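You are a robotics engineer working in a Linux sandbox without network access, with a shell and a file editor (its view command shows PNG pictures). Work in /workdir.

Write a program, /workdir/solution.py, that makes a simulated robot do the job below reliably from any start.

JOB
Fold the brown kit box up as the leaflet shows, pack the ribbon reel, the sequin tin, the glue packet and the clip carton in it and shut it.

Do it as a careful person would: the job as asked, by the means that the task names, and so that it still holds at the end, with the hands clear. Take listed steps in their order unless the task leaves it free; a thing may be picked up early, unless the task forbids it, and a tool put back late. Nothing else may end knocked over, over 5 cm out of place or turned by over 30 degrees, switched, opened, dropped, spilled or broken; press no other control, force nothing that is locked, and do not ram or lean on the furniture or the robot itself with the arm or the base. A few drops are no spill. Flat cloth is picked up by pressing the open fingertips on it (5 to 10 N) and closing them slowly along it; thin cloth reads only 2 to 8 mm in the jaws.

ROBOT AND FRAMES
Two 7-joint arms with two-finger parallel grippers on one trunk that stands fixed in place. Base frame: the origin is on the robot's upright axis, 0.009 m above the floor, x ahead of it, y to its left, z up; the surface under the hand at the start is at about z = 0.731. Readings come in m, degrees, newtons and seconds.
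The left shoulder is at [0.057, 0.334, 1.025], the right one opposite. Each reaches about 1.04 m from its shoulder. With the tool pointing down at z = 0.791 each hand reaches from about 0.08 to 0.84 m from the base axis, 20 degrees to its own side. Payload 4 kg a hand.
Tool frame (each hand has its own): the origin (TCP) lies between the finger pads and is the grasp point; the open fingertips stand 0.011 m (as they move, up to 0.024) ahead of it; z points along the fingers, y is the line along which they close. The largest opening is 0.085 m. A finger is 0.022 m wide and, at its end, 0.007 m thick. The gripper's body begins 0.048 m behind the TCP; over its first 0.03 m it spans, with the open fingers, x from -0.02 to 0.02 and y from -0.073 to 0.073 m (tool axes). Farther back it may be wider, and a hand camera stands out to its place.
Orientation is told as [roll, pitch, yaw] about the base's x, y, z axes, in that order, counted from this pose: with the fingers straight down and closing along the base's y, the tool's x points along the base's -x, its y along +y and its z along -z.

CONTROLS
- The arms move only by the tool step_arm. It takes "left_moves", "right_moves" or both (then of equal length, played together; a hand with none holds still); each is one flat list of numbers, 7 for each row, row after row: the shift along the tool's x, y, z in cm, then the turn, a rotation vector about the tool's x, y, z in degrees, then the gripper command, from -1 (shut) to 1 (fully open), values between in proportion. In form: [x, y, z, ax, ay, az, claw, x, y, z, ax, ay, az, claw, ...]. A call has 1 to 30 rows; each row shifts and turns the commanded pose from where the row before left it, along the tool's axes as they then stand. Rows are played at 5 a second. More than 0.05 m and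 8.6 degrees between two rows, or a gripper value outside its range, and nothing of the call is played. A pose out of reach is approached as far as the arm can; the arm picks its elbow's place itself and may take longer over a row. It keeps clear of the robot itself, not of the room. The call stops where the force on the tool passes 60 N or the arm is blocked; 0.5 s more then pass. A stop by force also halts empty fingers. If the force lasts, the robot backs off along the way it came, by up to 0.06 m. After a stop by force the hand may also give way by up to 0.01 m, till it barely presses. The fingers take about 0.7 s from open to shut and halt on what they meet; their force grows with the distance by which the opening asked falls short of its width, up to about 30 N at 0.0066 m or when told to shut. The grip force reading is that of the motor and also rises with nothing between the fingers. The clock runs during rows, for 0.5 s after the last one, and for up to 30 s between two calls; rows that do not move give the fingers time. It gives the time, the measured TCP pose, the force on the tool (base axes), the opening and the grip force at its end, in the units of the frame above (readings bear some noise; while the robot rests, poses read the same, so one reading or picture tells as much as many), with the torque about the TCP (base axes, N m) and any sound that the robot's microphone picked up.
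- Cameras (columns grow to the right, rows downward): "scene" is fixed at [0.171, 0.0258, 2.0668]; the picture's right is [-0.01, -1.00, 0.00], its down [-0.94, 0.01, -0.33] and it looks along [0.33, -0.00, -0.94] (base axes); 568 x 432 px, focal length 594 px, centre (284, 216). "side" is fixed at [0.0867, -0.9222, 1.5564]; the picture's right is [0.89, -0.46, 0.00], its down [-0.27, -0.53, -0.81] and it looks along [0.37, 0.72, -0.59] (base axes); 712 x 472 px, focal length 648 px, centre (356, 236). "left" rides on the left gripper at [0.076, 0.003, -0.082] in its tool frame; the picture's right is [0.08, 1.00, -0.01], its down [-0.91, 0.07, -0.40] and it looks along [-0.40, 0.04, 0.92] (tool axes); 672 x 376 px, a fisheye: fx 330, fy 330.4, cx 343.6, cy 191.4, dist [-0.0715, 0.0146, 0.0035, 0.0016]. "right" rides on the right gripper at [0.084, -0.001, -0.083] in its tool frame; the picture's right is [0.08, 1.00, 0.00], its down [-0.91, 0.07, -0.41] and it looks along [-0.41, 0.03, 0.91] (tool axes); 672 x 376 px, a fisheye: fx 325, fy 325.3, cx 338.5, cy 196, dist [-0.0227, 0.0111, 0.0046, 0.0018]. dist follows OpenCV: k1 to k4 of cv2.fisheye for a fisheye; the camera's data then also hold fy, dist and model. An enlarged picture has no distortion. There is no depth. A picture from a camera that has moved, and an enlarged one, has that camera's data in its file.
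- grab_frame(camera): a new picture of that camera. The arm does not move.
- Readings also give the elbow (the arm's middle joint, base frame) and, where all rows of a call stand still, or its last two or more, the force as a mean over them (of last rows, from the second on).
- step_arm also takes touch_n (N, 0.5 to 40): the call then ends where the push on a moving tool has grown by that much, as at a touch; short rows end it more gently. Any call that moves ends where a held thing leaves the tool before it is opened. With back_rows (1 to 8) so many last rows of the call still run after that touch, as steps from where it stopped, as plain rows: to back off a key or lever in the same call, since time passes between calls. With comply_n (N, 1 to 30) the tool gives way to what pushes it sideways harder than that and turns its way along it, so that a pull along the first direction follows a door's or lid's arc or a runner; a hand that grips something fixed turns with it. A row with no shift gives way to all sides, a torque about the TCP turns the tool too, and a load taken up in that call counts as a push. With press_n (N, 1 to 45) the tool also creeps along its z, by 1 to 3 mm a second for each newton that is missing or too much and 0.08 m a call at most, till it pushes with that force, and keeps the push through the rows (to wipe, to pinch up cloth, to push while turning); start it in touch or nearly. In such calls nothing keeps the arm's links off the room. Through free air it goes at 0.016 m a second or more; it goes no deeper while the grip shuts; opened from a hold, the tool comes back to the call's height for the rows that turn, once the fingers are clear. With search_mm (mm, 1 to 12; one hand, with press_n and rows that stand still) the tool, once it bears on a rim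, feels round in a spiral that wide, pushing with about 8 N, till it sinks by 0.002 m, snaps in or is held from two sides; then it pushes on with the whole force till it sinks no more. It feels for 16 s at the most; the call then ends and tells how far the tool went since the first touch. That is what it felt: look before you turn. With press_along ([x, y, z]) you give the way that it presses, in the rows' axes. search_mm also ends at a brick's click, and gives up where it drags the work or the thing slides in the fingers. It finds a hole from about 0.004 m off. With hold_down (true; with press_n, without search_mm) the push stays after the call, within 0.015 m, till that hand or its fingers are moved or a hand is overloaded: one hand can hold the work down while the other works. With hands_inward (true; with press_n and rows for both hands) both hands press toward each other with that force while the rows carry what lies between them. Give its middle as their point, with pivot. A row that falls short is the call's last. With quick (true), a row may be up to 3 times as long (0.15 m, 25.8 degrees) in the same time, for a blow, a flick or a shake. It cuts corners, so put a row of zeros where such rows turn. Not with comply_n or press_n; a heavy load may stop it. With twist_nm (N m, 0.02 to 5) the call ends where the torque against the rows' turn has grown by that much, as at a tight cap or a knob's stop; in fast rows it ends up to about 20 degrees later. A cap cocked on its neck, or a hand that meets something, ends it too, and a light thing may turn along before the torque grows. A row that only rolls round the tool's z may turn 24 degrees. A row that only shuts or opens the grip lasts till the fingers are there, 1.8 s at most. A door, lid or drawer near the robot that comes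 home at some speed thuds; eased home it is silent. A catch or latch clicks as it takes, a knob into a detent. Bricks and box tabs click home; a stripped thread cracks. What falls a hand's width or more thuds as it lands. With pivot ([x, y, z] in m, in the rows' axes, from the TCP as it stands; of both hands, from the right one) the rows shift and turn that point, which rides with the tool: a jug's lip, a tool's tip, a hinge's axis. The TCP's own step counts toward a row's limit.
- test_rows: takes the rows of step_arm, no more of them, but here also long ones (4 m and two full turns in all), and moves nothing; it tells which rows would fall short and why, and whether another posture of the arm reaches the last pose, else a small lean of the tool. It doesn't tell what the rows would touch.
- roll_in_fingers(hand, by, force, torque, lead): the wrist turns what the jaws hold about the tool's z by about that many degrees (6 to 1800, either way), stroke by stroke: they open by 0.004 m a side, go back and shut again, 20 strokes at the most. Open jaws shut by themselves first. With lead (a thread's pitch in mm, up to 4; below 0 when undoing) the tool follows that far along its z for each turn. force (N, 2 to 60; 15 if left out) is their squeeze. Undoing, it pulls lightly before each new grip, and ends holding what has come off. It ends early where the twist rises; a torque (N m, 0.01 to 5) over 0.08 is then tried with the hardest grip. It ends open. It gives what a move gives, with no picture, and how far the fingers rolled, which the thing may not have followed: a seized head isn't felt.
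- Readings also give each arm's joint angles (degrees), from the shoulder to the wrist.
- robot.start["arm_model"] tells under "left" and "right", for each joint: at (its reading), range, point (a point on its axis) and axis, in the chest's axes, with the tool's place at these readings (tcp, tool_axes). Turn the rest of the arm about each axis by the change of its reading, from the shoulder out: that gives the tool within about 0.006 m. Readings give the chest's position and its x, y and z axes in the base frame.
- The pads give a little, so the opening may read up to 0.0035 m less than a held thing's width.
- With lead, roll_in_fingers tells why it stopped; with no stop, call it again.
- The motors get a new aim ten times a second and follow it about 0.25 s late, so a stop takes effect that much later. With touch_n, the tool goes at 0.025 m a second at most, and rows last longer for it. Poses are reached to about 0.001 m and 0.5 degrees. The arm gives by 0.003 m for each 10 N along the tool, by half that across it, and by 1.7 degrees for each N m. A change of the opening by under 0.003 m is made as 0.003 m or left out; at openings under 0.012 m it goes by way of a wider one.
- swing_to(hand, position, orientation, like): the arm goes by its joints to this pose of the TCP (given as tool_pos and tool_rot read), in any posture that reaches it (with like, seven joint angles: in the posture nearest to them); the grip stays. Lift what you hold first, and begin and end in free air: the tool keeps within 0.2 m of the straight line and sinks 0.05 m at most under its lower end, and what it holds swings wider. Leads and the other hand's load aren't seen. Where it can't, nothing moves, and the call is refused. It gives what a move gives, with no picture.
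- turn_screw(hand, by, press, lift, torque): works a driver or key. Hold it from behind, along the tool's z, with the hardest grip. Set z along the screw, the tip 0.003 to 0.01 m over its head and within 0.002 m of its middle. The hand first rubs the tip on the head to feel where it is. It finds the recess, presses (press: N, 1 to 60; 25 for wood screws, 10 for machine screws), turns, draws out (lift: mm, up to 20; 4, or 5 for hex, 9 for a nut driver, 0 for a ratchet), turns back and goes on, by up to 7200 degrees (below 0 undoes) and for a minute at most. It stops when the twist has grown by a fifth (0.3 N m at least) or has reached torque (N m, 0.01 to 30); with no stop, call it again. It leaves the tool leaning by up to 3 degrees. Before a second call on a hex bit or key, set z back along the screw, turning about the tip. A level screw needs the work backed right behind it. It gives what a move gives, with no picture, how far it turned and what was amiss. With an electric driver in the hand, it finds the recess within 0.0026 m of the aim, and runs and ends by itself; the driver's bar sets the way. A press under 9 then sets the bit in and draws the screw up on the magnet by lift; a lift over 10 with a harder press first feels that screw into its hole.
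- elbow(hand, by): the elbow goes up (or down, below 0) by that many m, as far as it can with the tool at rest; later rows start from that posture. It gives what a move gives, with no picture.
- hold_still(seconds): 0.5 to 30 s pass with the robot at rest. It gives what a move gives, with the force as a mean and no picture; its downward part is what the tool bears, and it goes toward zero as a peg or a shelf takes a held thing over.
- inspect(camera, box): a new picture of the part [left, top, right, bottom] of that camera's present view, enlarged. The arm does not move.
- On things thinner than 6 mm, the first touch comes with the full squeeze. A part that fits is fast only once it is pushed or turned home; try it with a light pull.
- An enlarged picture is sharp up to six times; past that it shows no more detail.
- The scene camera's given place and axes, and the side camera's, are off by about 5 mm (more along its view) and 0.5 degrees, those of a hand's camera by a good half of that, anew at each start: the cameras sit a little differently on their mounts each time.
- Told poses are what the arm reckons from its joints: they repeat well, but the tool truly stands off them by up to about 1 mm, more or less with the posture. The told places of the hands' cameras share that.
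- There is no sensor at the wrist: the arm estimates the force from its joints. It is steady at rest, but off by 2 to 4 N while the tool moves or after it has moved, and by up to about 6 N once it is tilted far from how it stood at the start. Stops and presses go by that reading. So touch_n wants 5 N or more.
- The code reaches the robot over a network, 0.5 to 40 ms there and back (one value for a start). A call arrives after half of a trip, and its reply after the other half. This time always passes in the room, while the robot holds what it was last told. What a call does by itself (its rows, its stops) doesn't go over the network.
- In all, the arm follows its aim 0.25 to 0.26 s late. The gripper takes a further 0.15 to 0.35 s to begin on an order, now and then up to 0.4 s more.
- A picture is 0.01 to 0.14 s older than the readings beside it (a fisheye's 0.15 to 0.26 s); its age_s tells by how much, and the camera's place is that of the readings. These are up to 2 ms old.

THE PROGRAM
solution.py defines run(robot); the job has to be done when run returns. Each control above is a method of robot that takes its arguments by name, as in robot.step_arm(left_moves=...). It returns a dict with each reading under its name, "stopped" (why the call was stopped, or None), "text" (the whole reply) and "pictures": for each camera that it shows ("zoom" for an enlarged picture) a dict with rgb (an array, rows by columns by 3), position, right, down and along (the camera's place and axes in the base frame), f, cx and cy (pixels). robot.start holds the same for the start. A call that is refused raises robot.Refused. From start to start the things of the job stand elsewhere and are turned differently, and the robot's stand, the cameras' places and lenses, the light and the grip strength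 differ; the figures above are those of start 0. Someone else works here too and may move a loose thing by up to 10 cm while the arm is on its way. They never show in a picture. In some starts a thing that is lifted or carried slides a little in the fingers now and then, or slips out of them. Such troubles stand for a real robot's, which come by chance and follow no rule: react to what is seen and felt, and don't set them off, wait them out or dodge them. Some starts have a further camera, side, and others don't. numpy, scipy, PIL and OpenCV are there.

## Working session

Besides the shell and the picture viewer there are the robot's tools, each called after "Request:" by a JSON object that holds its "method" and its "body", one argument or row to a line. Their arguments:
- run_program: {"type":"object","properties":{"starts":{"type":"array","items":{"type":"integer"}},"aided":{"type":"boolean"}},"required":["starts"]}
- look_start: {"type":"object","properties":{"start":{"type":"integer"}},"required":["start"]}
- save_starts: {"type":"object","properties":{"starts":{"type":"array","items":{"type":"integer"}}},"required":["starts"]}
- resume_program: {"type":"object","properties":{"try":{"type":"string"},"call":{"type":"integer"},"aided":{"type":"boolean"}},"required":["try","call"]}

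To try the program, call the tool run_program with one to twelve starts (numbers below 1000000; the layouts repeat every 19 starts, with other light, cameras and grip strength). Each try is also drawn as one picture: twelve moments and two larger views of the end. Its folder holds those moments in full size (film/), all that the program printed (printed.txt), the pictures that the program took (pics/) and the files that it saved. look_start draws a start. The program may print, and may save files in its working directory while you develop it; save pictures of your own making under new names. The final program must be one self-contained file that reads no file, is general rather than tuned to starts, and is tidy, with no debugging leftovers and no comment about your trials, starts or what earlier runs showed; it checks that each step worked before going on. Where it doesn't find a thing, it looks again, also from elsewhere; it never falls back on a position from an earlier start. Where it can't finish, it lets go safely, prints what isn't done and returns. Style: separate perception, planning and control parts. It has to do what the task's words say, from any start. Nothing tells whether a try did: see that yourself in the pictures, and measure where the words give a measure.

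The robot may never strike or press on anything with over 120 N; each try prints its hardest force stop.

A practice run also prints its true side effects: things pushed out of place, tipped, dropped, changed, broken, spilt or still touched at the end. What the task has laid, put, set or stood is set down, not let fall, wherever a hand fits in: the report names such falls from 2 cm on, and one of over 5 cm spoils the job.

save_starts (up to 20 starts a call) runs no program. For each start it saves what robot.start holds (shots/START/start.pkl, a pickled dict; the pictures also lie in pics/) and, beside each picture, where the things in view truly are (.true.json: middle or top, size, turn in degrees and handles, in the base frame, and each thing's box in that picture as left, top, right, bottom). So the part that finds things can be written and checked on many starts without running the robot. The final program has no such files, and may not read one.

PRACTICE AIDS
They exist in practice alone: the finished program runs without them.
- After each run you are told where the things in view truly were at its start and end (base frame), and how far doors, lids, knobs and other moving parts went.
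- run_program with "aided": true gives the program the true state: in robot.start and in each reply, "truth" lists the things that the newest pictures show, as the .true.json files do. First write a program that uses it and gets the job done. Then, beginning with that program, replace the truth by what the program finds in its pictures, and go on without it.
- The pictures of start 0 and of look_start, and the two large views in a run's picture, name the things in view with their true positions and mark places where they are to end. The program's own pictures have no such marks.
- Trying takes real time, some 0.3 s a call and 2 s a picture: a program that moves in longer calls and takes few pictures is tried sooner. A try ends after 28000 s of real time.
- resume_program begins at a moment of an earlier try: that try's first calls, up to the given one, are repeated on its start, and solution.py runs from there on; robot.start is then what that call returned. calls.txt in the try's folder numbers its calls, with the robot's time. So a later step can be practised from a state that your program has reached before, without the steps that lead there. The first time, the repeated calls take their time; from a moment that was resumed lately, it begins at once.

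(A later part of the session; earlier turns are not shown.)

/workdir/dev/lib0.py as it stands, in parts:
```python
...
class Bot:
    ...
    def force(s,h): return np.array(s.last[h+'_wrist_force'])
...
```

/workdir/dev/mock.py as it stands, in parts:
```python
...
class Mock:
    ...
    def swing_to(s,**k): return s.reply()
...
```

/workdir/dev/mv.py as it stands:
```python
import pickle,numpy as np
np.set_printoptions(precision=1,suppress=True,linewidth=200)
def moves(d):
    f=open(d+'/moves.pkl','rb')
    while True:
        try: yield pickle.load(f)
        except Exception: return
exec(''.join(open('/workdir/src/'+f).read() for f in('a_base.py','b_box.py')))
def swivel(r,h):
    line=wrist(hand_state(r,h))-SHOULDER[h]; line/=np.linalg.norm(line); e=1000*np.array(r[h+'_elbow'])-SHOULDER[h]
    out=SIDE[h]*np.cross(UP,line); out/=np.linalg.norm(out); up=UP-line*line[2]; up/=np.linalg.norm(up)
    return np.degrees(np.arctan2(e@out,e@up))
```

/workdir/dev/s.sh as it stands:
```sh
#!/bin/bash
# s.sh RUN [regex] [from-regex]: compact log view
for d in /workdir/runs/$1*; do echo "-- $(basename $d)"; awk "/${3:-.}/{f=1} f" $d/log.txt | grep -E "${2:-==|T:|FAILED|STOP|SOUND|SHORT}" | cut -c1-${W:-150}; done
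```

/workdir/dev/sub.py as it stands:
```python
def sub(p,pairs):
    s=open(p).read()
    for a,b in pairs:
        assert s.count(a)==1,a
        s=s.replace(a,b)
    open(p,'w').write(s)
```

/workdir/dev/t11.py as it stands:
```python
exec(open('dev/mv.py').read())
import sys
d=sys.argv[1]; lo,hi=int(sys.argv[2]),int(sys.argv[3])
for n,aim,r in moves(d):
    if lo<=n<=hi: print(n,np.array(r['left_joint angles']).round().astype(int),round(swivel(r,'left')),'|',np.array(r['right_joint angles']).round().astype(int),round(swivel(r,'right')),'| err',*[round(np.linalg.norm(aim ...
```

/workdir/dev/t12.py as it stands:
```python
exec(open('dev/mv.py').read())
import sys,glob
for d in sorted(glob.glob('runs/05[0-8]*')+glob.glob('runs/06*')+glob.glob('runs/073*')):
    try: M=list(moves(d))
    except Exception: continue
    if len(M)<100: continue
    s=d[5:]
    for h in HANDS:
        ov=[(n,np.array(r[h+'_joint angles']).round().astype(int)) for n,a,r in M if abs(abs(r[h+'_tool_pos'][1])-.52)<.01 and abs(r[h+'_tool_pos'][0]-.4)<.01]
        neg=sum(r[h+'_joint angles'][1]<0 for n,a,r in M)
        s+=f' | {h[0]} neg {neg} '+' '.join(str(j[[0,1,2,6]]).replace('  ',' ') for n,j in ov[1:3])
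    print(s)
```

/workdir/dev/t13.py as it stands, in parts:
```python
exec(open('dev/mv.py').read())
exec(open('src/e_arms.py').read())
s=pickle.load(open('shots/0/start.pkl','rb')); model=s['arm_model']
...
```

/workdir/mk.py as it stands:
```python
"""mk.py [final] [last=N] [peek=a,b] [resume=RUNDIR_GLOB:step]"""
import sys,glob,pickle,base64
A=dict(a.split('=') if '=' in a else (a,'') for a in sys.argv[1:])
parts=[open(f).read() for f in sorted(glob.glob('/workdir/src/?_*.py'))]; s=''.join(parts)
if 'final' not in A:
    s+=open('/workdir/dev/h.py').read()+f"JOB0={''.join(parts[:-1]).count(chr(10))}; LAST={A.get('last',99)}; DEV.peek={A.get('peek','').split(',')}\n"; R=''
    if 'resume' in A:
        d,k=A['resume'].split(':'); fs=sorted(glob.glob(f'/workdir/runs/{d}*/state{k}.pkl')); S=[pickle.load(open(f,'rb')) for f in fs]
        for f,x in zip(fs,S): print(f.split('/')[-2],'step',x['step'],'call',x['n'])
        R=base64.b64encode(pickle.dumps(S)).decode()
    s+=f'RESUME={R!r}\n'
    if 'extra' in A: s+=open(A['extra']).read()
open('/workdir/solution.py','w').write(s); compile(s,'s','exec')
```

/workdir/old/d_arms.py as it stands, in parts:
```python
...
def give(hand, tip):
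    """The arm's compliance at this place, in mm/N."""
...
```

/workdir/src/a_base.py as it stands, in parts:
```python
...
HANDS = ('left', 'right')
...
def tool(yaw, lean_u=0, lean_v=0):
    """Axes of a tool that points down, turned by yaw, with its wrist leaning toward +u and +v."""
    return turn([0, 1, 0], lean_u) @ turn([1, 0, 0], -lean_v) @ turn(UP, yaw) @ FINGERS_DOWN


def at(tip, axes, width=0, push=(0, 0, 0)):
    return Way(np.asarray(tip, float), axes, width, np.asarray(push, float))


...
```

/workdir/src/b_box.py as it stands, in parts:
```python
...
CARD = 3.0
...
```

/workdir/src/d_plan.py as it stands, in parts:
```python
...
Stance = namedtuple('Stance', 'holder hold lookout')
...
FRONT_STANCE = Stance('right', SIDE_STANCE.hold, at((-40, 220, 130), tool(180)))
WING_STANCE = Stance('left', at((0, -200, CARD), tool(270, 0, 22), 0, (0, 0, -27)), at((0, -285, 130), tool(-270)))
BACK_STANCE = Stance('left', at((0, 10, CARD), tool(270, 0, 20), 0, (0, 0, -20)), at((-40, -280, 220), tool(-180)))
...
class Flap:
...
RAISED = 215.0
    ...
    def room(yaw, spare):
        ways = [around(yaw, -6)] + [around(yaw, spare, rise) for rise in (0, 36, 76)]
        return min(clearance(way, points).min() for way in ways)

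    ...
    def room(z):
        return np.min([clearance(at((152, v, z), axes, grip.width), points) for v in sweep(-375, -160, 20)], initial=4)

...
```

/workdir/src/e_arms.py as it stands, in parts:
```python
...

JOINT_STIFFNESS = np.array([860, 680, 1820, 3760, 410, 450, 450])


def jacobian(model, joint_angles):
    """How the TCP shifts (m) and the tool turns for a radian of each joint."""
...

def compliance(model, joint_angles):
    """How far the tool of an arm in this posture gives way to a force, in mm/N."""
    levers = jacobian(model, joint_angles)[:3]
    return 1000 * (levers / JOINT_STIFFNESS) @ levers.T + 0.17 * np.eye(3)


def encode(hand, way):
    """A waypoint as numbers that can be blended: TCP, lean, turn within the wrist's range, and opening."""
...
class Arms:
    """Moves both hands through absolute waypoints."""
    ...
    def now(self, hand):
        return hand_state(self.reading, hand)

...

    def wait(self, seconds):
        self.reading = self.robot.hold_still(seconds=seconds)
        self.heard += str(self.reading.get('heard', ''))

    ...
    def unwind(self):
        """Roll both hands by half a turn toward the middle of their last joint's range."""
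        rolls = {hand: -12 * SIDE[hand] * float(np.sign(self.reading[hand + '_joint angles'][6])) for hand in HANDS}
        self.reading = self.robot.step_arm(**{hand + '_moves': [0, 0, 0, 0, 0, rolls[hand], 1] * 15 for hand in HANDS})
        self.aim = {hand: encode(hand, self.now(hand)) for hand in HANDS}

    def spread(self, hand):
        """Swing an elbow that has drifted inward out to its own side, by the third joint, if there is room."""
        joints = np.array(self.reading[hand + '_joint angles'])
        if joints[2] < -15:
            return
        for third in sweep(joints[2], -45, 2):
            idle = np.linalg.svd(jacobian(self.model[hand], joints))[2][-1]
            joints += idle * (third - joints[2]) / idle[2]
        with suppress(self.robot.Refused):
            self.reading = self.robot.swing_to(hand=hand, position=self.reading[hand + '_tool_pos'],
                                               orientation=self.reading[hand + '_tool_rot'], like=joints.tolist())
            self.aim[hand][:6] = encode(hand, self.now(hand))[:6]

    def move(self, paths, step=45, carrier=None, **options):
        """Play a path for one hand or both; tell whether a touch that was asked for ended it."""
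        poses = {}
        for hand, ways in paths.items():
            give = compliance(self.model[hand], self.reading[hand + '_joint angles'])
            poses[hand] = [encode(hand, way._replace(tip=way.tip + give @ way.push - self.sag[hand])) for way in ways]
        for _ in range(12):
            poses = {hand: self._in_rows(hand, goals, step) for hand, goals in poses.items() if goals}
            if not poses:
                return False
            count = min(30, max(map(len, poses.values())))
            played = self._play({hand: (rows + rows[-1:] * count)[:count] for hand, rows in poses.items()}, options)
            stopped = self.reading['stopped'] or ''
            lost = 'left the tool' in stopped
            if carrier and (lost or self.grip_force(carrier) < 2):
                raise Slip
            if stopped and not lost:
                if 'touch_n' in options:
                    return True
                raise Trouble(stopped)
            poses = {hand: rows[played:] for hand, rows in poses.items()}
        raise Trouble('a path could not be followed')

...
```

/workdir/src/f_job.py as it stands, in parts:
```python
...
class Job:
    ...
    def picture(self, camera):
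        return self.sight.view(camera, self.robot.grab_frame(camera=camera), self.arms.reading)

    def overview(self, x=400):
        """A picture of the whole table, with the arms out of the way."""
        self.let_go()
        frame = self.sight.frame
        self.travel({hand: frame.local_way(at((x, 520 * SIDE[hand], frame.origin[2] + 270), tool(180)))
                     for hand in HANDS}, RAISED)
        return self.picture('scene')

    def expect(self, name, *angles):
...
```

```bash
cd /workdir && python3 - <<'E'
exec(open('dev/sub.py').read())
sub('src/d_plan.py',[("WING_STANCE = Stance('left', at((0, -200, CARD), tool(270, 0, 22), 0, (0, 0, -27)), at((0, -285, 130), tool(-270)))",
"WING_STANCE = Stance('left', at((0, -200, CARD + 3), tool(270, 0, 22), 0, (0, 0, -31)), at((0, -285, 130), tool(-270)))")])
sub('src/e_arms.py',[
("JOINT_STIFFNESS = np.array([860, 680, 1820, 3760, 410, 450, 450])\n",
"""JOINT_STIFFNESS = np.array([860, 680, 1820, 3760, 410, 450, 450])
ELBOW_UP = np.array([-5, 13, 30, 96, -6, 73, 38])
MOST_GIVE = 30.0  # an arm that stands much farther off its aim counts as blocked
"""),
('''def compliance(model, joint_angles):
    """How far the tool of an arm in this posture gives way to a force, in mm/N."""
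    levers = jacobian(model, joint_angles)[:3]
    return 1000 * (levers / JOINT_STIFFNESS) @ levers.T + 0.17 * np.eye(3)
''','''def give(model, joint_angles, force):
    """How far beyond a contact an arm in this posture has to aim to press with this force."""
    levers = jacobian(model, joint_angles)[:3]
    shift = 1000 * (levers / JOINT_STIFFNESS) @ levers.T @ force + 0.17 * force
    return shift / max(np.linalg.norm(shift) / MOST_GIVE, 1)
'''),
('''    def wait(self, seconds):''','''    def joints(self, hand):
        return np.array(self.reading[hand + '_joint angles'])

    def wait(self, seconds):'''),
("float(np.sign(self.reading[hand + '_joint angles'][6]))","float(np.sign(self.joints(hand)[6]))"),
('''    def spread(self, hand):
        """Swing an elbow that has drifted inward out to its own side, by the third joint, if there is room."""
        joints = np.array(self.reading[hand + '_joint angles'])
''','''    def repose(self, hand, joints):
        """Take the posture nearest to these joint angles that leaves the tool where it is, if there is room."""
        with suppress(self.robot.Refused):
            self.reading = self.robot.swing_to(hand=hand, position=self.reading[hand + '_tool_pos'],
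                                               orientation=self.reading[hand + '_tool_rot'], like=joints.tolist())
            self.aim[hand][:6] = encode(hand, self.now(hand))[:6]

    def right_shoulders(self):
        """Turn back a shoulder that has flipped over, since its joints would run out of range."""
        for hand in HANDS:
            if self.joints(hand)[1] < -5:
                self.repose(hand, ELBOW_UP)

    def spread(self, hand):
        """Swing an elbow that has drifted inward out to its own side, by the third joint."""
        joints = self.joints(hand)
'''),
('''        with suppress(self.robot.Refused):
            self.reading = self.robot.swing_to(hand=hand, position=self.reading[hand + '_tool_pos'],
                                               orientation=self.reading[hand + '_tool_rot'], like=joints.tolist())
            self.aim[hand][:6] = encode(hand, self.now(hand))[:6]

    def move(''','''        self.repose(hand, joints)

    def move('''),
('''            give = compliance(self.model[hand], self.reading[hand + '_joint angles'])
            poses[hand] = [encode(hand, way._replace(tip=way.tip + give @ way.push - self.sag[hand])) for way in ways]
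''','''            aims = [way.tip + give(self.model[hand], self.joints(hand), way.push) - self.sag[hand] for way in ways]
            poses[hand] = [encode(hand, way._replace(tip=aim)) for way, aim in zip(ways, aims)]
'''),
])
sub('src/e_arms.py',[("right_shoulders","unflip")])
sub('src/f_job.py',[('''                     for hand in HANDS}, RAISED)
        return self.picture('scene')''','''                     for hand in HANDS}, RAISED)
        self.arms.unflip()
        return self.picture('scene')''')])
E
grep -n "compliance" src/*.py dev/h.py dev/mock.py; awk 'length>120' src/*.py; python3 mk.py resume=073:4; sed -n 148,156p runs/073_start203/calls.txt | cut -c1-100; sed -n 140,156p runs/073_start204/calls.txt | cut -c1-80
```

```text
dev/mock.py:6:compliance=lambda h,t: np.zeros((3,3))
073_start203 step 4 call 216
073_start204 step 4 call 198
148 271.2 s step_arm
149 272.2 s hold_still
150 272.2 s grab_frame
151 272.2 s grab_frame
152 273.9 s hold_still
153 277.9 s step_arm
154 277.9 s grab_frame
155 281.9 s step_arm
156 282.9 s hold_still
140 249.4 s step_arm
141 250.8 s step_arm
142 252.0 s step_arm
143 258.1 s step_arm
144 261.4 s step_arm
145 263.4 s step_arm
146 264.5 s step_arm
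147 271.0 s hold_still
148 272.8 s step_arm
149 273.8 s hold_still
150 273.9 s grab_frame
151 273.9 s grab_frame
152 275.6 s hold_still
153 280.2 s step_arm
154 280.2 s grab_frame
155 284.8 s step_arm
156 285.8 s hold_still
```

```bash
cd /workdir && python3 mk.py resume=073:3 last=5; sed -n 1,14p dev/mock.py
```

```text
073_start203 step 3 call 113
073_start204 step 3 call 113
"""kinematic stand-in with perfect sight: checks hand-hand clearance, reach and row limits of src/*"""
import numpy as np,pickle,sys,os,glob
from scipy.spatial.transform import Rotation as Rot
_old=open('old/mock.py').read(); exec(_old[_old.index('R0='):_old.index('class Mock')])
parts=[open(f).read() for f in sorted(glob.glob('src/?_*.py'))]; exec(compile(''.join(parts),'sol','exec')); JOB0=''.join(parts[:-1]).count('\n')
compliance=lambda h,t: np.zeros((3,3))
class Mock:
    class Refused(Exception): pass
    def __init__(s,start):
        s.start=start; s.n=0; s.t=0; s.pics=0; s.seen={}
        s.s={h:[np.array(start[h+'_tool_pos'])*1000,Rot.from_euler('xyz',start[h+'_tool_rot'],degrees=True).as_matrix()@R0,start[h+'_width']*1000] for h in SH}
    def reply(s):
        r=dict(s.start); r['stopped']=None; s.n+=1; r['heard']='click, click'
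        for h,(p,R,w) in s.s.items():
```

```bash
cd /workdir && sed -i 's/^compliance=lambda.*/give=lambda m,j,f: np.zeros(3)/' dev/mock.py
```

```text
(no output)
```

Request:
{"method": "resume_program", "body": {
  "try": "073_start203",
  "call": 113,
  "aided": true
}}

```text
start 203: the simulator could not run this start; take another
```

Request:
{"method": "resume_program", "body": {
  "try": "073_start204",
  "call": 113,
  "aided": true
}}

```text
start 204: the program ran to its end; ended at 438 s after 119 calls; force stops 0; side effects: kit box is still touched; picture: runs/075_start204/film.png
truly, at the start (base frame, m): brown kit box middle [0.609, 0.018, 0.734], turned -178.0 degrees; ribbon reel middle [0.469, 0.291, 0.741], turned -111.0 degrees; brown kit box inside top [0.609, 0.016, 0.736], turned -178.0 degrees; sequin tin middle [0.599, 0.257, 0.742], turned -81.0 degrees; glue packet middle [0.536, -0.398, 0.742], turned -99.0 degrees; clip carton middle [0.656, -0.409, 0.742], turned -111.0 degrees; brown kit box right front ear middle [0.5, 0.127, 0.734], turned to -0.0 degrees (shut 90.0, open 0.0); brown kit box lid flap middle [0.618, -0.299, 0.734], turned to 0.0 degrees (shut 90.0, open 0.0); brown kit box inner wall middle [0.604, 0.183, 0.734], turned to 0.0 degrees (shut 90.0, open 0.0); brown kit box wall top middle [0.604, 0.156, 0.734], turned to -0.0 degrees (shut 90.0, open 0.0); brown kit box front wall middle [0.605, 0.128, 0.734], turned to -0.0 degrees (shut 90.0, open 0.0); brown kit box right lid wing middle [0.52, -0.205, 0.734], turned to 0.0 degrees (shut 90.0, open 0.0); brown kit box lid middle [0.615, -0.198, 0.734], turned to 0.0 degrees (shut 90.0, open 0.0); brown kit box right side middle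 [0.503, 0.014, 0.734], turned to 0.0 degrees (shut 90.0, open 0.0); brown kit box left lid wing middle [0.711, -0.199, 0.734], turned to 0.0 degrees (shut 90.0, open 0.0); brown kit box left front ear middle [0.711, 0.133, 0.734], turned to -0.0 degrees (shut 90.0, open 0.0)
truly, at the end (base frame, m): brown kit box middle [0.53, -0.007, 0.734], turned -167.0 degrees; ribbon reel middle [0.469, 0.291, 0.741], turned -111.0 degrees; brown kit box inside top [0.53, -0.008, 0.736], turned -167.0 degrees; sequin tin middle [0.599, 0.257, 0.742], turned -81.0 degrees; glue packet middle [0.536, -0.398, 0.742], turned -99.0 degrees; clip carton middle [0.656, -0.409, 0.742], turned -111.0 degrees; brown kit box inner wall middle [0.512, 0.071, 0.758], turned to 87.5 degrees (shut 90.0, open 0.0); brown kit box wall top middle [0.511, 0.075, 0.782], turned to 91.7 degrees (shut 90.0, open 0.0); brown kit box front wall middle [0.51, 0.078, 0.758], turned to 89.4 degrees (shut 90.0, open 0.0); brown kit box right side middle [0.45, -0.025, 0.758], turned to 89.6 degrees (shut 90.0, open 0.0); brown kit box right front ear middle [0.46, 0.063, 0.758], turned to 89.6 degrees (shut 90.0, open 0.0); brown kit box left side middle [0.609, 0.012, 0.758], turned to 89.6 degrees (shut 90.0, open 0.0); brown kit box left front ear middle [0.562, 0.086, 0.758], turned to 89.6 degrees (shut 90.0, open 0.0); brown kit box lid flap middle [0.584, -0.243, 0.89], turned to 63.4 degrees (shut 90.0, open 0.0); brown kit box right back ear middle [0.496, -0.102, 0.758], turned to 85.6 degrees (shut 90.0, open 0.0); brown kit box left back ear middle [0.602, -0.077, 0.758], turned to 85.6 degrees (shut 90.0, open 0.0)
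truly, parts that move: brown kit box right front ear turns from 90 (shut) to 0 (open) degrees: -0 at the start, -10.2 to 154.3 on the way, 89.6 at the end; brown kit box lid flap turns from 90 (shut) to 0 (open) degrees: 0 at the start, 0 to 109.1 on the way, 63.4 at the end; brown kit box inner wall turns from 90 (shut) to 0 (open) degrees: 0 at the start, 0 to 123.7 on the way, 87.5 at the end; brown kit box wall top turns from 90 (shut) to 0 (open) degrees: -0 at the start, -0 to 93 on the way, 91.7 at the end; brown kit box front wall turns from 90 (shut) to 0 (open) degrees: -0 at the start, -0.1 to 92.4 on the way, 89.4 at the end; brown kit box right lid wing turns from 90 (shut) to 0 (open) degrees: 0 at the start, 0 to 166 on the way, 98.6 at the end; brown kit box lid turns from 90 (shut) to 0 (open) degrees: 0 at the start, 0 to 11.3 on the way, 10.3 at the end; brown kit box right side turns from 90 (shut) to 0 (open) degrees: 0 at the start, 0 to 139.4 on the way, 89.6 at the end
The box is folded, packed and shut.
```

```bash
cd /workdir && ls runs | tail -3; W=150 dev/s.sh 075 | tail -25; python3 mk.py last=4
```

```text
073_start203
073_start204
075_start204
-- 075_start204
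== 3 fold the front wall call 113 t=0
#118 look:80 left T: S+=82 S-=81 FE+=87 FE-=86 BE+=85 BE-=85
#128 look:80 left T: C=24
#148 fold_front:277 |l -20.2,85.6,50.4 f=-2,-7,-41 SOUND click, click
#152 look:80 left T: A=89 B=92 C=87 S+=90 S-=90 FE+=90 FE-=90 box 0.5,0.9,-0.6
== 4 fold the wings and the flap call 154 t=281
#168 look:80 left T: box 1.2,-1.1,0.8
#187 look:80 right T: W-=99
#198 look:80 right T: W+=98
#209 look:80 right T: F=63
== 5 fold the back wall call 210 t=390
#225 look:80 right T: K=20
== end t=438
```

Request:
{"method": "run_program", "body": {
  "starts": [51,70,89,108],
  "aided": true
}}

```text
start 51: the program ran to its end; ended at 392 s after 225 calls; force stops 0; side effects: kit box lid is still touched; picture: runs/076_start51/film.png
truly, at the start (base frame, m): brown kit box middle [0.373, -0.049, 0.748], turned 175.0 degrees; ribbon reel middle [0.38, 0.196, 0.756], turned -91.0 degrees; brown kit box inside top [0.373, -0.05, 0.749], turned 175.0 degrees; sequin tin middle [0.483, 0.193, 0.756], turned -134.0 degrees; glue packet middle [0.317, -0.467, 0.756], turned -84.0 degrees; clip carton middle [0.434, -0.461, 0.755], turned -71.0 degrees; brown kit box left lid wing middle [0.45, -0.275, 0.748], turned to 0.0 degrees (shut 90.0, open 0.0); brown kit box lid flap middle [0.347, -0.365, 0.748], turned to 0.0 degrees (shut 90.0, open 0.0); brown kit box left front ear middle [0.487, 0.055, 0.748], turned to -0.0 degrees (shut 90.0, open 0.0); brown kit box lid middle [0.355, -0.264, 0.748], turned to 0.0 degrees (shut 90.0, open 0.0); box leaflet middle [0.685, -0.171, 0.879], turned -107.0 degrees; brown kit box left side middle [0.478, -0.057, 0.748], turned to 0.0 degrees (shut 90.0, open 0.0); brown kit box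 front wall middle [0.382, 0.062, 0.748], turned to -0.0 degrees (shut 90.0, open 0.0); brown kit box wall top middle [0.384, 0.089, 0.748], turned to -0.0 degrees (shut 90.0, open 0.0); brown kit box left back ear middle [0.469, -0.167, 0.748], turned to 0.0 degrees (shut 90.0, open 0.0); brown kit box inner wall middle [0.386, 0.116, 0.748], turned to 0.0 degrees (shut 90.0, open 0.0)
truly, at the end (base frame, m): brown kit box middle [0.464, 0.064, 0.748], turned 165.0 degrees; ribbon reel middle [0.38, 0.196, 0.756], turned -91.0 degrees; brown kit box inside top [0.464, 0.062, 0.749], turned 165.0 degrees; sequin tin middle [0.483, 0.193, 0.756], turned -134.0 degrees; glue packet middle [0.317, -0.467, 0.756], turned -84.0 degrees; clip carton middle [0.434, -0.461, 0.755], turned -71.0 degrees; brown kit box lid middle [0.407, -0.145, 0.748], turned to 0.0 degrees (shut 90.0, open 0.0); brown kit box left lid wing middle [0.478, -0.167, 0.766], turned to 98.7 degrees (shut 90.0, open 0.0); brown kit box right lid wing middle [0.334, -0.128, 0.766], turned to 97.7 degrees (shut 90.0, open 0.0); brown kit box back wall middle [0.435, -0.043, 0.748], turned to -0.0 degrees (shut 90.0, open 0.0); brown kit box lid flap middle [0.383, -0.232, 0.765], turned to 61.1 degrees (shut 90.0, open 0.0); brown kit box left back ear middle [0.494, -0.033, 0.772], turned to 85.2 degrees (shut 90.0, open 0.0); brown kit box right back ear middle [0.389, -0.004, 0.772], turned to 85.4 degrees (shut 90.0, open 0.0); brown kit box left side middle [0.543, 0.042, 0.772], turned to 89.5 degrees (shut 90.0, open 0.0); brown kit box right side middle [0.385, 0.085, 0.772], turned to 89.5 degrees (shut 90.0, open 0.0); brown kit box inner wall middle [0.485, 0.141, 0.772], turned to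 88.1 degrees (shut 90.0, open 0.0)
truly, parts that move: brown kit box left lid wing turns from 90 (shut) to 0 (open) degrees: 0 at the start, 0 to 166.4 on the way, 98.7 at the end; brown kit box lid flap turns from 90 (shut) to 0 (open) degrees: 0 at the start, 0 to 105.5 on the way, 61.1 at the end; brown kit box left front ear turns from 90 (shut) to 0 (open) degrees: -0 at the start, -9.2 to 155.6 on the way, 89.6 at the end; brown kit box lid turns from 90 (shut) to 0 (open) degrees: 0 at the start, 0 to 0.1 on the way, 0 at the end; brown kit box left side turns from 90 (shut) to 0 (open) degrees: 0 at the start, 0 to 138.9 on the way, 89.5 at the end; brown kit box front wall turns from 90 (shut) to 0 (open) degrees: -0 at the start, -0.1 to 91.9 on the way, 89.4 at the end; brown kit box wall top turns from 90 (shut) to 0 (open) degrees: -0 at the start, -0.2 to 92.2 on the way, 91.1 at the end; brown kit box left back ear turns from 90 (shut) to 0 (open) degrees: 0 at the start, -9.2 to 152.4 on the way, 85.2 at the end
The box is folded, packed and shut.

start 70: the program ran to its end; ended at 384 s after 215 calls; force stops 0; side effects: kit box lid is still touched; picture: runs/076_start70/film.png
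truly, at the start (base frame, m): brown kit box middle [0.373, -0.049, 0.748], turned 175.0 degrees; ribbon reel middle [0.38, 0.196, 0.756], turned -91.0 degrees; brown kit box inside top [0.373, -0.05, 0.749], turned 175.0 degrees; sequin tin middle [0.483, 0.193, 0.756], turned -134.0 degrees; glue packet middle [0.317, -0.467, 0.756], turned -84.0 degrees; clip carton middle [0.434, -0.461, 0.755], turned -71.0 degrees; brown kit box left front ear middle [0.487, 0.055, 0.748], turned to -0.0 degrees (shut 90.0, open 0.0); brown kit box wall top middle [0.384, 0.089, 0.748], turned to -0.0 degrees (shut 90.0, open 0.0); brown kit box front wall middle [0.382, 0.062, 0.748], turned to -0.0 degrees (shut 90.0, open 0.0); brown kit box inner wall middle [0.386, 0.116, 0.748], turned to 0.0 degrees (shut 90.0, open 0.0); brown kit box lid flap middle [0.347, -0.365, 0.748], turned to 0.0 degrees (shut 90.0, open 0.0); brown kit box left lid wing middle [0.45, -0.275, 0.748], turned to 0.0 degrees (shut 90.0, open 0.0); brown kit box left side middle [0.478, -0.057, 0.748], turned to 0.0 degrees (shut 90.0, open 0.0); white t-shirt middle [0.594, -0.68, 0.785], its own corners (two of the hem, then the upper outer ends) [[0.6, -0.618, 0.752], [0.598, -0.681, 0.752], [0.497, -0.71, 0.752], [0.676, -0.638, 0.752]], the middle of its top edge [0.583, -0.77, 0.754], 19% lying open; laundry tray middle [0.588, -0.678, 0.775], turned -95.0 degrees; brown kit box lid middle [0.355, -0.264, 0.748], turned to 0.0 degrees (shut 90.0, open 0.0)
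truly, at the end (base frame, m): brown kit box middle [0.464, 0.057, 0.748], turned 165.0 degrees; ribbon reel middle [0.38, 0.196, 0.756], turned -91.0 degrees; brown kit box inside top [0.463, 0.056, 0.749], turned 165.0 degrees; sequin tin middle [0.483, 0.193, 0.756], turned -134.0 degrees; glue packet middle [0.317, -0.467, 0.756], turned -84.0 degrees; clip carton middle [0.434, -0.461, 0.755], turned -71.0 degrees; brown kit box lid middle [0.406, -0.151, 0.748], turned to 0.0 degrees (shut 90.0, open 0.0); brown kit box right lid wing middle [0.334, -0.135, 0.766], turned to 97.5 degrees (shut 90.0, open 0.0); brown kit box left lid wing middle [0.477, -0.174, 0.766], turned to 100.1 degrees (shut 90.0, open 0.0); brown kit box back wall middle [0.434, -0.05, 0.748], turned to -0.0 degrees (shut 90.0, open 0.0); brown kit box lid flap middle [0.382, -0.239, 0.765], turned to 61.4 degrees (shut 90.0, open 0.0); brown kit box right back ear middle [0.388, -0.011, 0.772], turned to 85.5 degrees (shut 90.0, open 0.0); brown kit box left back ear middle [0.494, -0.04, 0.772], turned to 85.2 degrees (shut 90.0, open 0.0); brown kit box right side middle [0.385, 0.079, 0.772], turned to 89.4 degrees (shut 90.0, open 0.0); brown kit box left side middle [0.543, 0.036, 0.772], turned to 89.4 degrees (shut 90.0, open 0.0); brown kit box inner wall middle [0.485, 0.134, 0.772], turned to 88.9 degrees (shut 90.0, open 0.0)
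truly, parts that move: brown kit box left front ear turns from 90 (shut) to 0 (open) degrees: -0 at the start, -9 to 155.9 on the way, 89.6 at the end; brown kit box wall top turns from 90 (shut) to 0 (open) degrees: -0 at the start, -0.1 to 91 on the way, 90.3 at the end; brown kit box front wall turns from 90 (shut) to 0 (open) degrees: -0 at the start, -0.1 to 91.3 on the way, 89.4 at the end; brown kit box inner wall turns from 90 (shut) to 0 (open) degrees: 0 at the start, 0 to 116.3 on the way, 88.9 at the end; brown kit box lid flap turns from 90 (shut) to 0 (open) degrees: 0 at the start, 0 to 105.9 on the way, 61.4 at the end; brown kit box left lid wing turns from 90 (shut) to 0 (open) degrees: 0 at the start, 0 to 168.7 on the way, 100.1 at the end; brown kit box left side turns from 90 (shut) to 0 (open) degrees: 0 at the start, 0 to 138.8 on the way, 89.4 at the end; brown kit box lid turns from 90 (shut) to 0 (open) degrees: 0 at the start, 0 to 0.1 on the way, 0 at the end
The box is folded, packed and shut.

start 89: the program ran to its end; ended at 380 s after 216 calls; force stops 0; side effects: kit box lid is still touched; picture: runs/076_start89/film.png
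truly, at the start (base frame, m): brown kit box middle [0.373, -0.049, 0.748], turned 175.0 degrees; ribbon reel middle [0.38, 0.196, 0.756], turned -91.0 degrees; brown kit box inside top [0.373, -0.05, 0.749], turned 175.0 degrees; sequin tin middle [0.483, 0.193, 0.756], turned -134.0 degrees; glue packet middle [0.317, -0.467, 0.756], turned -84.0 degrees; clip carton middle [0.434, -0.461, 0.755], turned -71.0 degrees; brown kit box inner wall middle [0.386, 0.116, 0.748], turned to 0.0 degrees (shut 90.0, open 0.0); brown kit box left front ear middle [0.487, 0.055, 0.748], turned to -0.0 degrees (shut 90.0, open 0.0); brown kit box wall top middle [0.384, 0.089, 0.748], turned to -0.0 degrees (shut 90.0, open 0.0); brown kit box front wall middle [0.382, 0.062, 0.748], turned to -0.0 degrees (shut 90.0, open 0.0); brown kit box left lid wing middle [0.45, -0.275, 0.748], turned to 0.0 degrees (shut 90.0, open 0.0); brown kit box lid flap middle [0.347, -0.365, 0.748], turned to 0.0 degrees (shut 90.0, open 0.0); brown kit box lid middle [0.355, -0.264, 0.748], turned to 0.0 degrees (shut 90.0, open 0.0); brown kit box left side middle [0.478, -0.057, 0.748], turned to 0.0 degrees (shut 90.0, open 0.0); brown kit box right front ear middle [0.277, 0.072, 0.748], turned to -0.0 degrees (shut 90.0, open 0.0); brown kit box left back ear middle [0.469, -0.167, 0.748], turned to 0.0 degrees (shut 90.0, open 0.0)
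truly, at the end (base frame, m): brown kit box middle [0.464, 0.066, 0.748], turned 165.0 degrees; ribbon reel middle [0.38, 0.196, 0.756], turned -91.0 degrees; brown kit box inside top [0.463, 0.064, 0.749], turned 165.0 degrees; sequin tin middle [0.483, 0.193, 0.756], turned -134.0 degrees; glue packet middle [0.317, -0.467, 0.756], turned -84.0 degrees; clip carton middle [0.434, -0.461, 0.755], turned -71.0 degrees; brown kit box lid middle [0.407, -0.143, 0.748], turned to 0.0 degrees (shut 90.0, open 0.0); brown kit box right lid wing middle [0.334, -0.126, 0.766], turned to 97.3 degrees (shut 90.0, open 0.0); brown kit box left lid wing middle [0.478, -0.165, 0.766], turned to 97.5 degrees (shut 90.0, open 0.0); brown kit box back wall middle [0.434, -0.041, 0.748], turned to -0.0 degrees (shut 90.0, open 0.0); brown kit box lid flap middle [0.382, -0.23, 0.765], turned to 60.7 degrees (shut 90.0, open 0.0); brown kit box right back ear middle [0.388, -0.002, 0.772], turned to 84.8 degrees (shut 90.0, open 0.0); brown kit box left back ear middle [0.494, -0.032, 0.772], turned to 83.9 degrees (shut 90.0, open 0.0); brown kit box right side middle [0.385, 0.087, 0.772], turned to 89.6 degrees (shut 90.0, open 0.0); brown kit box left side middle [0.543, 0.044, 0.772], turned to 89.6 degrees (shut 90.0, open 0.0); brown kit box inner wall middle [0.485, 0.143, 0.772], turned to 87.4 degrees (shut 90.0, open 0.0)
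truly, parts that move: brown kit box inner wall turns from 90 (shut) to 0 (open) degrees: 0 at the start, 0 to 117.7 on the way, 87.4 at the end; brown kit box left front ear turns from 90 (shut) to 0 (open) degrees: -0 at the start, -8 to 156 on the way, 89.6 at the end; brown kit box wall top turns from 90 (shut) to 0 (open) degrees: -0 at the start, -0 to 92.7 on the way, 91.8 at the end; brown kit box front wall turns from 90 (shut) to 0 (open) degrees: -0 at the start, -0.1 to 91.4 on the way, 89.4 at the end; brown kit box left lid wing turns from 90 (shut) to 0 (open) degrees: 0 at the start, 0 to 164.4 on the way, 97.5 at the end; brown kit box lid flap turns from 90 (shut) to 0 (open) degrees: 0 at the start, 0 to 104.9 on the way, 60.7 at the end; brown kit box lid turns from 90 (shut) to 0 (open) degrees: 0 at the start, 0 to 0.1 on the way, 0 at the end; brown kit box left side turns from 90 (shut) to 0 (open) degrees: 0 at the start, 0 to 138.3 on the way, 89.6 at the end
The box is folded, packed and shut.

start 108: the program ran to its end; ended at 380 s after 215 calls; force stops 0; side effects: kit box lid is still touched; picture: runs/076_start108/film.png
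truly, at the start (base frame, m): brown kit box middle [0.373, -0.049, 0.748], turned 175.0 degrees; ribbon reel middle [0.38, 0.196, 0.756], turned -91.0 degrees; brown kit box inside top [0.373, -0.05, 0.749], turned 175.0 degrees; sequin tin middle [0.483, 0.193, 0.756], turned -134.0 degrees; glue packet middle [0.317, -0.467, 0.756], turned -84.0 degrees; clip carton middle [0.434, -0.461, 0.755], turned -71.0 degrees; brown kit box left front ear middle [0.487, 0.055, 0.748], turned to -0.0 degrees (shut 90.0, open 0.0); brown kit box wall top middle [0.384, 0.089, 0.748], turned to -0.0 degrees (shut 90.0, open 0.0); brown kit box left side middle [0.478, -0.057, 0.748], turned to 0.0 degrees (shut 90.0, open 0.0); brown kit box inner wall middle [0.386, 0.116, 0.748], turned to 0.0 degrees (shut 90.0, open 0.0); brown kit box front wall middle [0.382, 0.062, 0.748], turned to -0.0 degrees (shut 90.0, open 0.0); brown kit box left lid wing middle [0.45, -0.275, 0.748], turned to 0.0 degrees (shut 90.0, open 0.0); box leaflet middle [0.685, -0.171, 0.879], turned -107.0 degrees; brown kit box lid middle [0.355, -0.264, 0.748], turned to 0.0 degrees (shut 90.0, open 0.0); brown kit box lid flap middle [0.347, -0.365, 0.748], turned to 0.0 degrees (shut 90.0, open 0.0); pen pot middle [0.786, 0.184, 0.795], turned -134.0 degrees
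truly, at the end (base frame, m): brown kit box middle [0.463, 0.065, 0.748], turned 165.0 degrees; ribbon reel middle [0.38, 0.196, 0.756], turned -91.0 degrees; brown kit box inside top [0.463, 0.064, 0.749], turned 165.0 degrees; sequin tin middle [0.564, 0.191, 0.756], turned -141.0 degrees; glue packet middle [0.317, -0.467, 0.756], turned -84.0 degrees; clip carton middle [0.434, -0.461, 0.755], turned -71.0 degrees; brown kit box lid middle [0.406, -0.143, 0.748], turned to 0.0 degrees (shut 90.0, open 0.0); brown kit box left lid wing middle [0.477, -0.166, 0.766], turned to 97.3 degrees (shut 90.0, open 0.0); brown kit box right lid wing middle [0.333, -0.127, 0.766], turned to 97.5 degrees (shut 90.0, open 0.0); brown kit box back wall middle [0.434, -0.042, 0.748], turned to -0.0 degrees (shut 90.0, open 0.0); brown kit box lid flap middle [0.382, -0.231, 0.765], turned to 61.8 degrees (shut 90.0, open 0.0); brown kit box left back ear middle [0.494, -0.032, 0.772], turned to 85.4 degrees (shut 90.0, open 0.0); brown kit box right back ear middle [0.388, -0.003, 0.772], turned to 84.9 degrees (shut 90.0, open 0.0); brown kit box left side middle [0.542, 0.044, 0.772], turned to 89.5 degrees (shut 90.0, open 0.0); brown kit box right side middle [0.384, 0.087, 0.772], turned to 89.5 degrees (shut 90.0, open 0.0); brown kit box inner wall middle [0.484, 0.142, 0.772], turned to 88.3 degrees (shut 90.0, open 0.0)
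truly, parts that move: brown kit box left front ear turns from 90 (shut) to 0 (open) degrees: -0 at the start, -7.5 to 155.8 on the way, 89.6 at the end; brown kit box wall top turns from 90 (shut) to 0 (open) degrees: -0 at the start, -0 to 91.6 on the way, 90.9 at the end; brown kit box left side turns from 90 (shut) to 0 (open) degrees: 0 at the start, 0 to 138.1 on the way, 89.5 at the end; brown kit box inner wall turns from 90 (shut) to 0 (open) degrees: 0 at the start, 0 to 117.1 on the way, 88.3 at the end; brown kit box front wall turns from 90 (shut) to 0 (open) degrees: -0 at the start, -0.1 to 91.7 on the way, 89.4 at the end; brown kit box left lid wing turns from 90 (shut) to 0 (open) degrees: 0 at the start, 0 to 164.2 on the way, 97.3 at the end; brown kit box lid turns from 90 (shut) to 0 (open) degrees: 0 at the start, 0 to 0.1 on the way, 0 at the end; brown kit box lid flap turns from 90 (shut) to 0 (open) degrees: 0 at the start, 0 to 106.6 on the way, 61.8 at the end
The box is folded, packed and shut.
```

```bash
cd /workdir && for d in runs/076*; do echo $d; grep -c swing_to $d/calls.txt; grep swing_to $d/calls.txt | tr '\n' ';'; echo; grep -i "could not" $d/printed.txt; done; sed -i "s#glob.glob('runs/05\[0-8\]\*')+glob.glob('runs/06\*')+glob.glob('runs/073\*')#glob.glob('runs/076*')#" dev/t12.py; python3 dev/t12.py; python3 dev/t11.py runs/076_start51 155 195 | cut -c1-130
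```

```text
runs/076_start108
1
46 56.7 s swing_to;
runs/076_start51
2
55 67.5 s swing_to;188 312.7 s swing_to;
runs/076_start70
1
46 59.6 s swing_to;
runs/076_start89
2
46 57.2 s swing_to;179 301.0 s swing_to;
076_start108 | l neg 0 [-59 15 -38 19] | r neg 0 [-42 13 -15 26]
076_start51 | l neg 0 [-58 16 -38 19] | r neg 0 [ 4 14 43 41]
076_start70 | l neg 0 [-60 16 -40 19] | r neg 0 [-4 13 32 37]
076_start89 | l neg 0 [-57 15 -35 20] | r neg 0 [-32 12 -3 29]
155 [  30   40  -22   98   25   48 -133] 16 | [ 78  23  75 127 -28  51 -97] -26 | err 18 2
157 [  29   38  -28   85   19   62 -129] 19 | [ 78  22  75 127 -28  51 -97] -26 | err 1 2
162 [-58  16 -38  93  10  75  19] 13 | [  4  14  43  95 -10  75  41] -13 | err 1 3
164 [  34   38   -8   83   -8   61 -106] 6 | [ 39  18  51 129 -32  53 -78] -16 | err 2 3
168 [  34   38   -8   83   -8   61 -106] 6 | [ 39  18  51 129 -32  53 -78] -16 | err 2 3
169 [  34   48   -9   89   -7   47 -104] 8 | [ 25  34  37 135 -57  39 -53] -19 | err 1 3
170 [  34   48   -9   89   -7   45 -103] 8 | [ 24  36  35 136 -59  38 -50] -19 | err 8 3
171 [ 16  46  -8  96  -7  43 -92] 7 | [ 41  42  35 115 -53  47 -76] -22 | err 10 3
172 [ 16  38  -9  92  -6  54 -95] 7 | [ 45  34  40 112 -43  55 -85] -21 | err 1 2
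173 [ 17  35  -9  90  -7  60 -96] 6 | [ 47  29  43 110 -38  60 -90] -21 | err 1 2
177 [ 18  36  -9  89  -6  60 -97] 7 | [ 47  28  44 113 -38  58 -90] -20 | err 2 3
178 [ 19  45  -8  94  -7  46 -94] 7 | [ 40  40  35 118 -53  46 -75] -21 | err 2 3
179 [ 19  46  -8  95  -7  44 -94] 7 | [ 39  41  34 119 -55  45 -73] -21 | err 6 4
180 [ 16  46  -8  96  -8  44 -92] 7 | [ 40  42  34 115 -53  47 -76] -22 | err 9 4
181 [ 17  38  -9  92  -7  54 -95] 7 | [ 46  34  41 112 -44  56 -85] -22 | err 1 3
182 [ 17  35  -8  90  -7  60 -96] 6 | [ 48  30  44 110 -39  61 -90] -21 | err 1 3
186 [ 17  35  -8  90  -7  60 -96] 6 | [ 60  22  53 119 -23  50 -99] -20 | err 1 2
187 [  33   40  -14   88  -15   44 -108] 11 | [  60   22   53  118  -23   50 -100] -20 | err 2 2
191 [  20   54  -37   91   18   32 -130] 30 | [  60   22   53  118  -23   50 -100] -20 | err 1 2
192 [  20   54  -36   93   18   28 -130] 29 | [  60   22   53  118  -23   50 -100] -20 | err 20 2
193 [  20   54  -36   93   18   28 -130] 29 | [  81   22   50  133  -29   36 -114] -18 | err 20 2
194 [  20   54  -36   93   18   28 -130] 29 | [ 65  33  31 137 -50  22 -95] -16 | err 20 2
195 [  21   53  -35   95   18   26 -130] 28 | [ 61  34  31 135 -50  23 -93] -16 | err 26 12
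```

```bash
cd /workdir && cat > dev/x_flip.py <<'E'
_unflip=Arms.unflip
def _forced(self):
    if not hasattr(self,'done_flip'):
        self.done_flip=1; self.repose('right',np.array([94,-34,92,96,34,84,-5])); print('FORCED',self.joints('right'))
    _unflip(self); print('AFTER',self.joints('right'))
Arms.unflip=_forced
E
python3 mk.py resume=076_start51:4 last=4 extra=dev/x_flip.py
```

```text
076_start51 step 4 call 161
```

Request:
{"method": "resume_program", "body": {
  "try": "076_start51",
  "call": 161,
  "aided": true
}}

```text
start 51: the program ran to its end; ended at 404 s after 66 calls; force stops 0; side effects: kit box lid is still touched; picture: runs/077_start51/film.png
truly, at the start (base frame, m): brown kit box middle [0.373, -0.049, 0.748], turned 175.0 degrees; ribbon reel middle [0.38, 0.196, 0.756], turned -91.0 degrees; brown kit box inside top [0.373, -0.05, 0.749], turned 175.0 degrees; sequin tin middle [0.483, 0.193, 0.756], turned -134.0 degrees; glue packet middle [0.317, -0.467, 0.756], turned -84.0 degrees; clip carton middle [0.434, -0.461, 0.755], turned -71.0 degrees; brown kit box left lid wing middle [0.45, -0.275, 0.748], turned to 0.0 degrees (shut 90.0, open 0.0); brown kit box lid flap middle [0.347, -0.365, 0.748], turned to 0.0 degrees (shut 90.0, open 0.0); brown kit box left front ear middle [0.487, 0.055, 0.748], turned to -0.0 degrees (shut 90.0, open 0.0); brown kit box lid middle [0.355, -0.264, 0.748], turned to 0.0 degrees (shut 90.0, open 0.0); box leaflet middle [0.685, -0.171, 0.879], turned -107.0 degrees; brown kit box left side middle [0.478, -0.057, 0.748], turned to 0.0 degrees (shut 90.0, open 0.0); brown kit box front wall middle [0.382, 0.062, 0.748], turned to -0.0 degrees (shut 90.0,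 open 0.0); brown kit box wall top middle [0.384, 0.089, 0.748], turned to -0.0 degrees (shut 90.0, open 0.0); brown kit box left back ear middle [0.469, -0.167, 0.748], turned to 0.0 degrees (shut 90.0, open 0.0); brown kit box inner wall middle [0.386, 0.116, 0.748], turned to 0.0 degrees (shut 90.0, open 0.0)
truly, at the end (base frame, m): brown kit box middle [0.463, 0.065, 0.748], turned 164.0 degrees; ribbon reel middle [0.38, 0.196, 0.756], turned -91.0 degrees; brown kit box inside top [0.462, 0.063, 0.749], turned 164.0 degrees; sequin tin middle [0.483, 0.193, 0.756], turned -134.0 degrees; glue packet middle [0.317, -0.467, 0.756], turned -84.0 degrees; clip carton middle [0.434, -0.461, 0.755], turned -71.0 degrees; brown kit box lid middle [0.405, -0.143, 0.748], turned to 0.0 degrees (shut 90.0, open 0.0); brown kit box right lid wing middle [0.332, -0.126, 0.766], turned to 97.2 degrees (shut 90.0, open 0.0); brown kit box left lid wing middle [0.476, -0.166, 0.766], turned to 97.5 degrees (shut 90.0, open 0.0); brown kit box back wall middle [0.433, -0.042, 0.748], turned to -0.0 degrees (shut 90.0, open 0.0); brown kit box lid flap middle [0.381, -0.23, 0.765], turned to 63.0 degrees (shut 90.0, open 0.0); brown kit box right back ear middle [0.387, -0.003, 0.772], turned to 85.4 degrees (shut 90.0, open 0.0); brown kit box left back ear middle [0.493, -0.032, 0.772], turned to 85.2 degrees (shut 90.0, open 0.0); brown kit box right side middle [0.384, 0.087, 0.772], turned to 89.5 degrees (shut 90.0, open 0.0); brown kit box left side middle [0.541, 0.043, 0.772], turned to 89.5 degrees (shut 90.0, open 0.0); brown kit box inner wall middle [0.484, 0.142, 0.772], turned to 88.1 degrees (shut 90.0, open 0.0)
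truly, parts that move: brown kit box left lid wing turns from 90 (shut) to 0 (open) degrees: 0 at the start, 0 to 164.4 on the way, 97.5 at the end; brown kit box lid flap turns from 90 (shut) to 0 (open) degrees: 0 at the start, 0 to 108.8 on the way, 63 at the end; brown kit box left front ear turns from 90 (shut) to 0 (open) degrees: -0 at the start, -9.2 to 155.6 on the way, 89.6 at the end; brown kit box lid turns from 90 (shut) to 0 (open) degrees: 0 at the start, 0 to 0.1 on the way, 0 at the end; brown kit box left side turns from 90 (shut) to 0 (open) degrees: 0 at the start, 0 to 138.9 on the way, 89.5 at the end; brown kit box front wall turns from 90 (shut) to 0 (open) degrees: -0 at the start, -0.1 to 91.9 on the way, 89.4 at the end; brown kit box wall top turns from 90 (shut) to 0 (open) degrees: -0 at the start, -0.2 to 92.2 on the way, 91.1 at the end; brown kit box left back ear turns from 90 (shut) to 0 (open) degrees: 0 at the start, -9.2 to 152.4 on the way, 85.2 at the end
FORCED [ 94.1 -33.7  92.3  96.   33.7  84.   -5.7]
AFTER [-5.  12.5 30.5 95.3 -6.3 74.1 36.6]
The box is folded, packed and shut.
```

```bash
cd /workdir && python3 mk.py final && cp -r src old/src_078 && python3 -m pyflakes solution.py 2>&1 | head; wc -l solution.py
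```

```text
python3.13: No module named pyflakes
1604 solution.py
```

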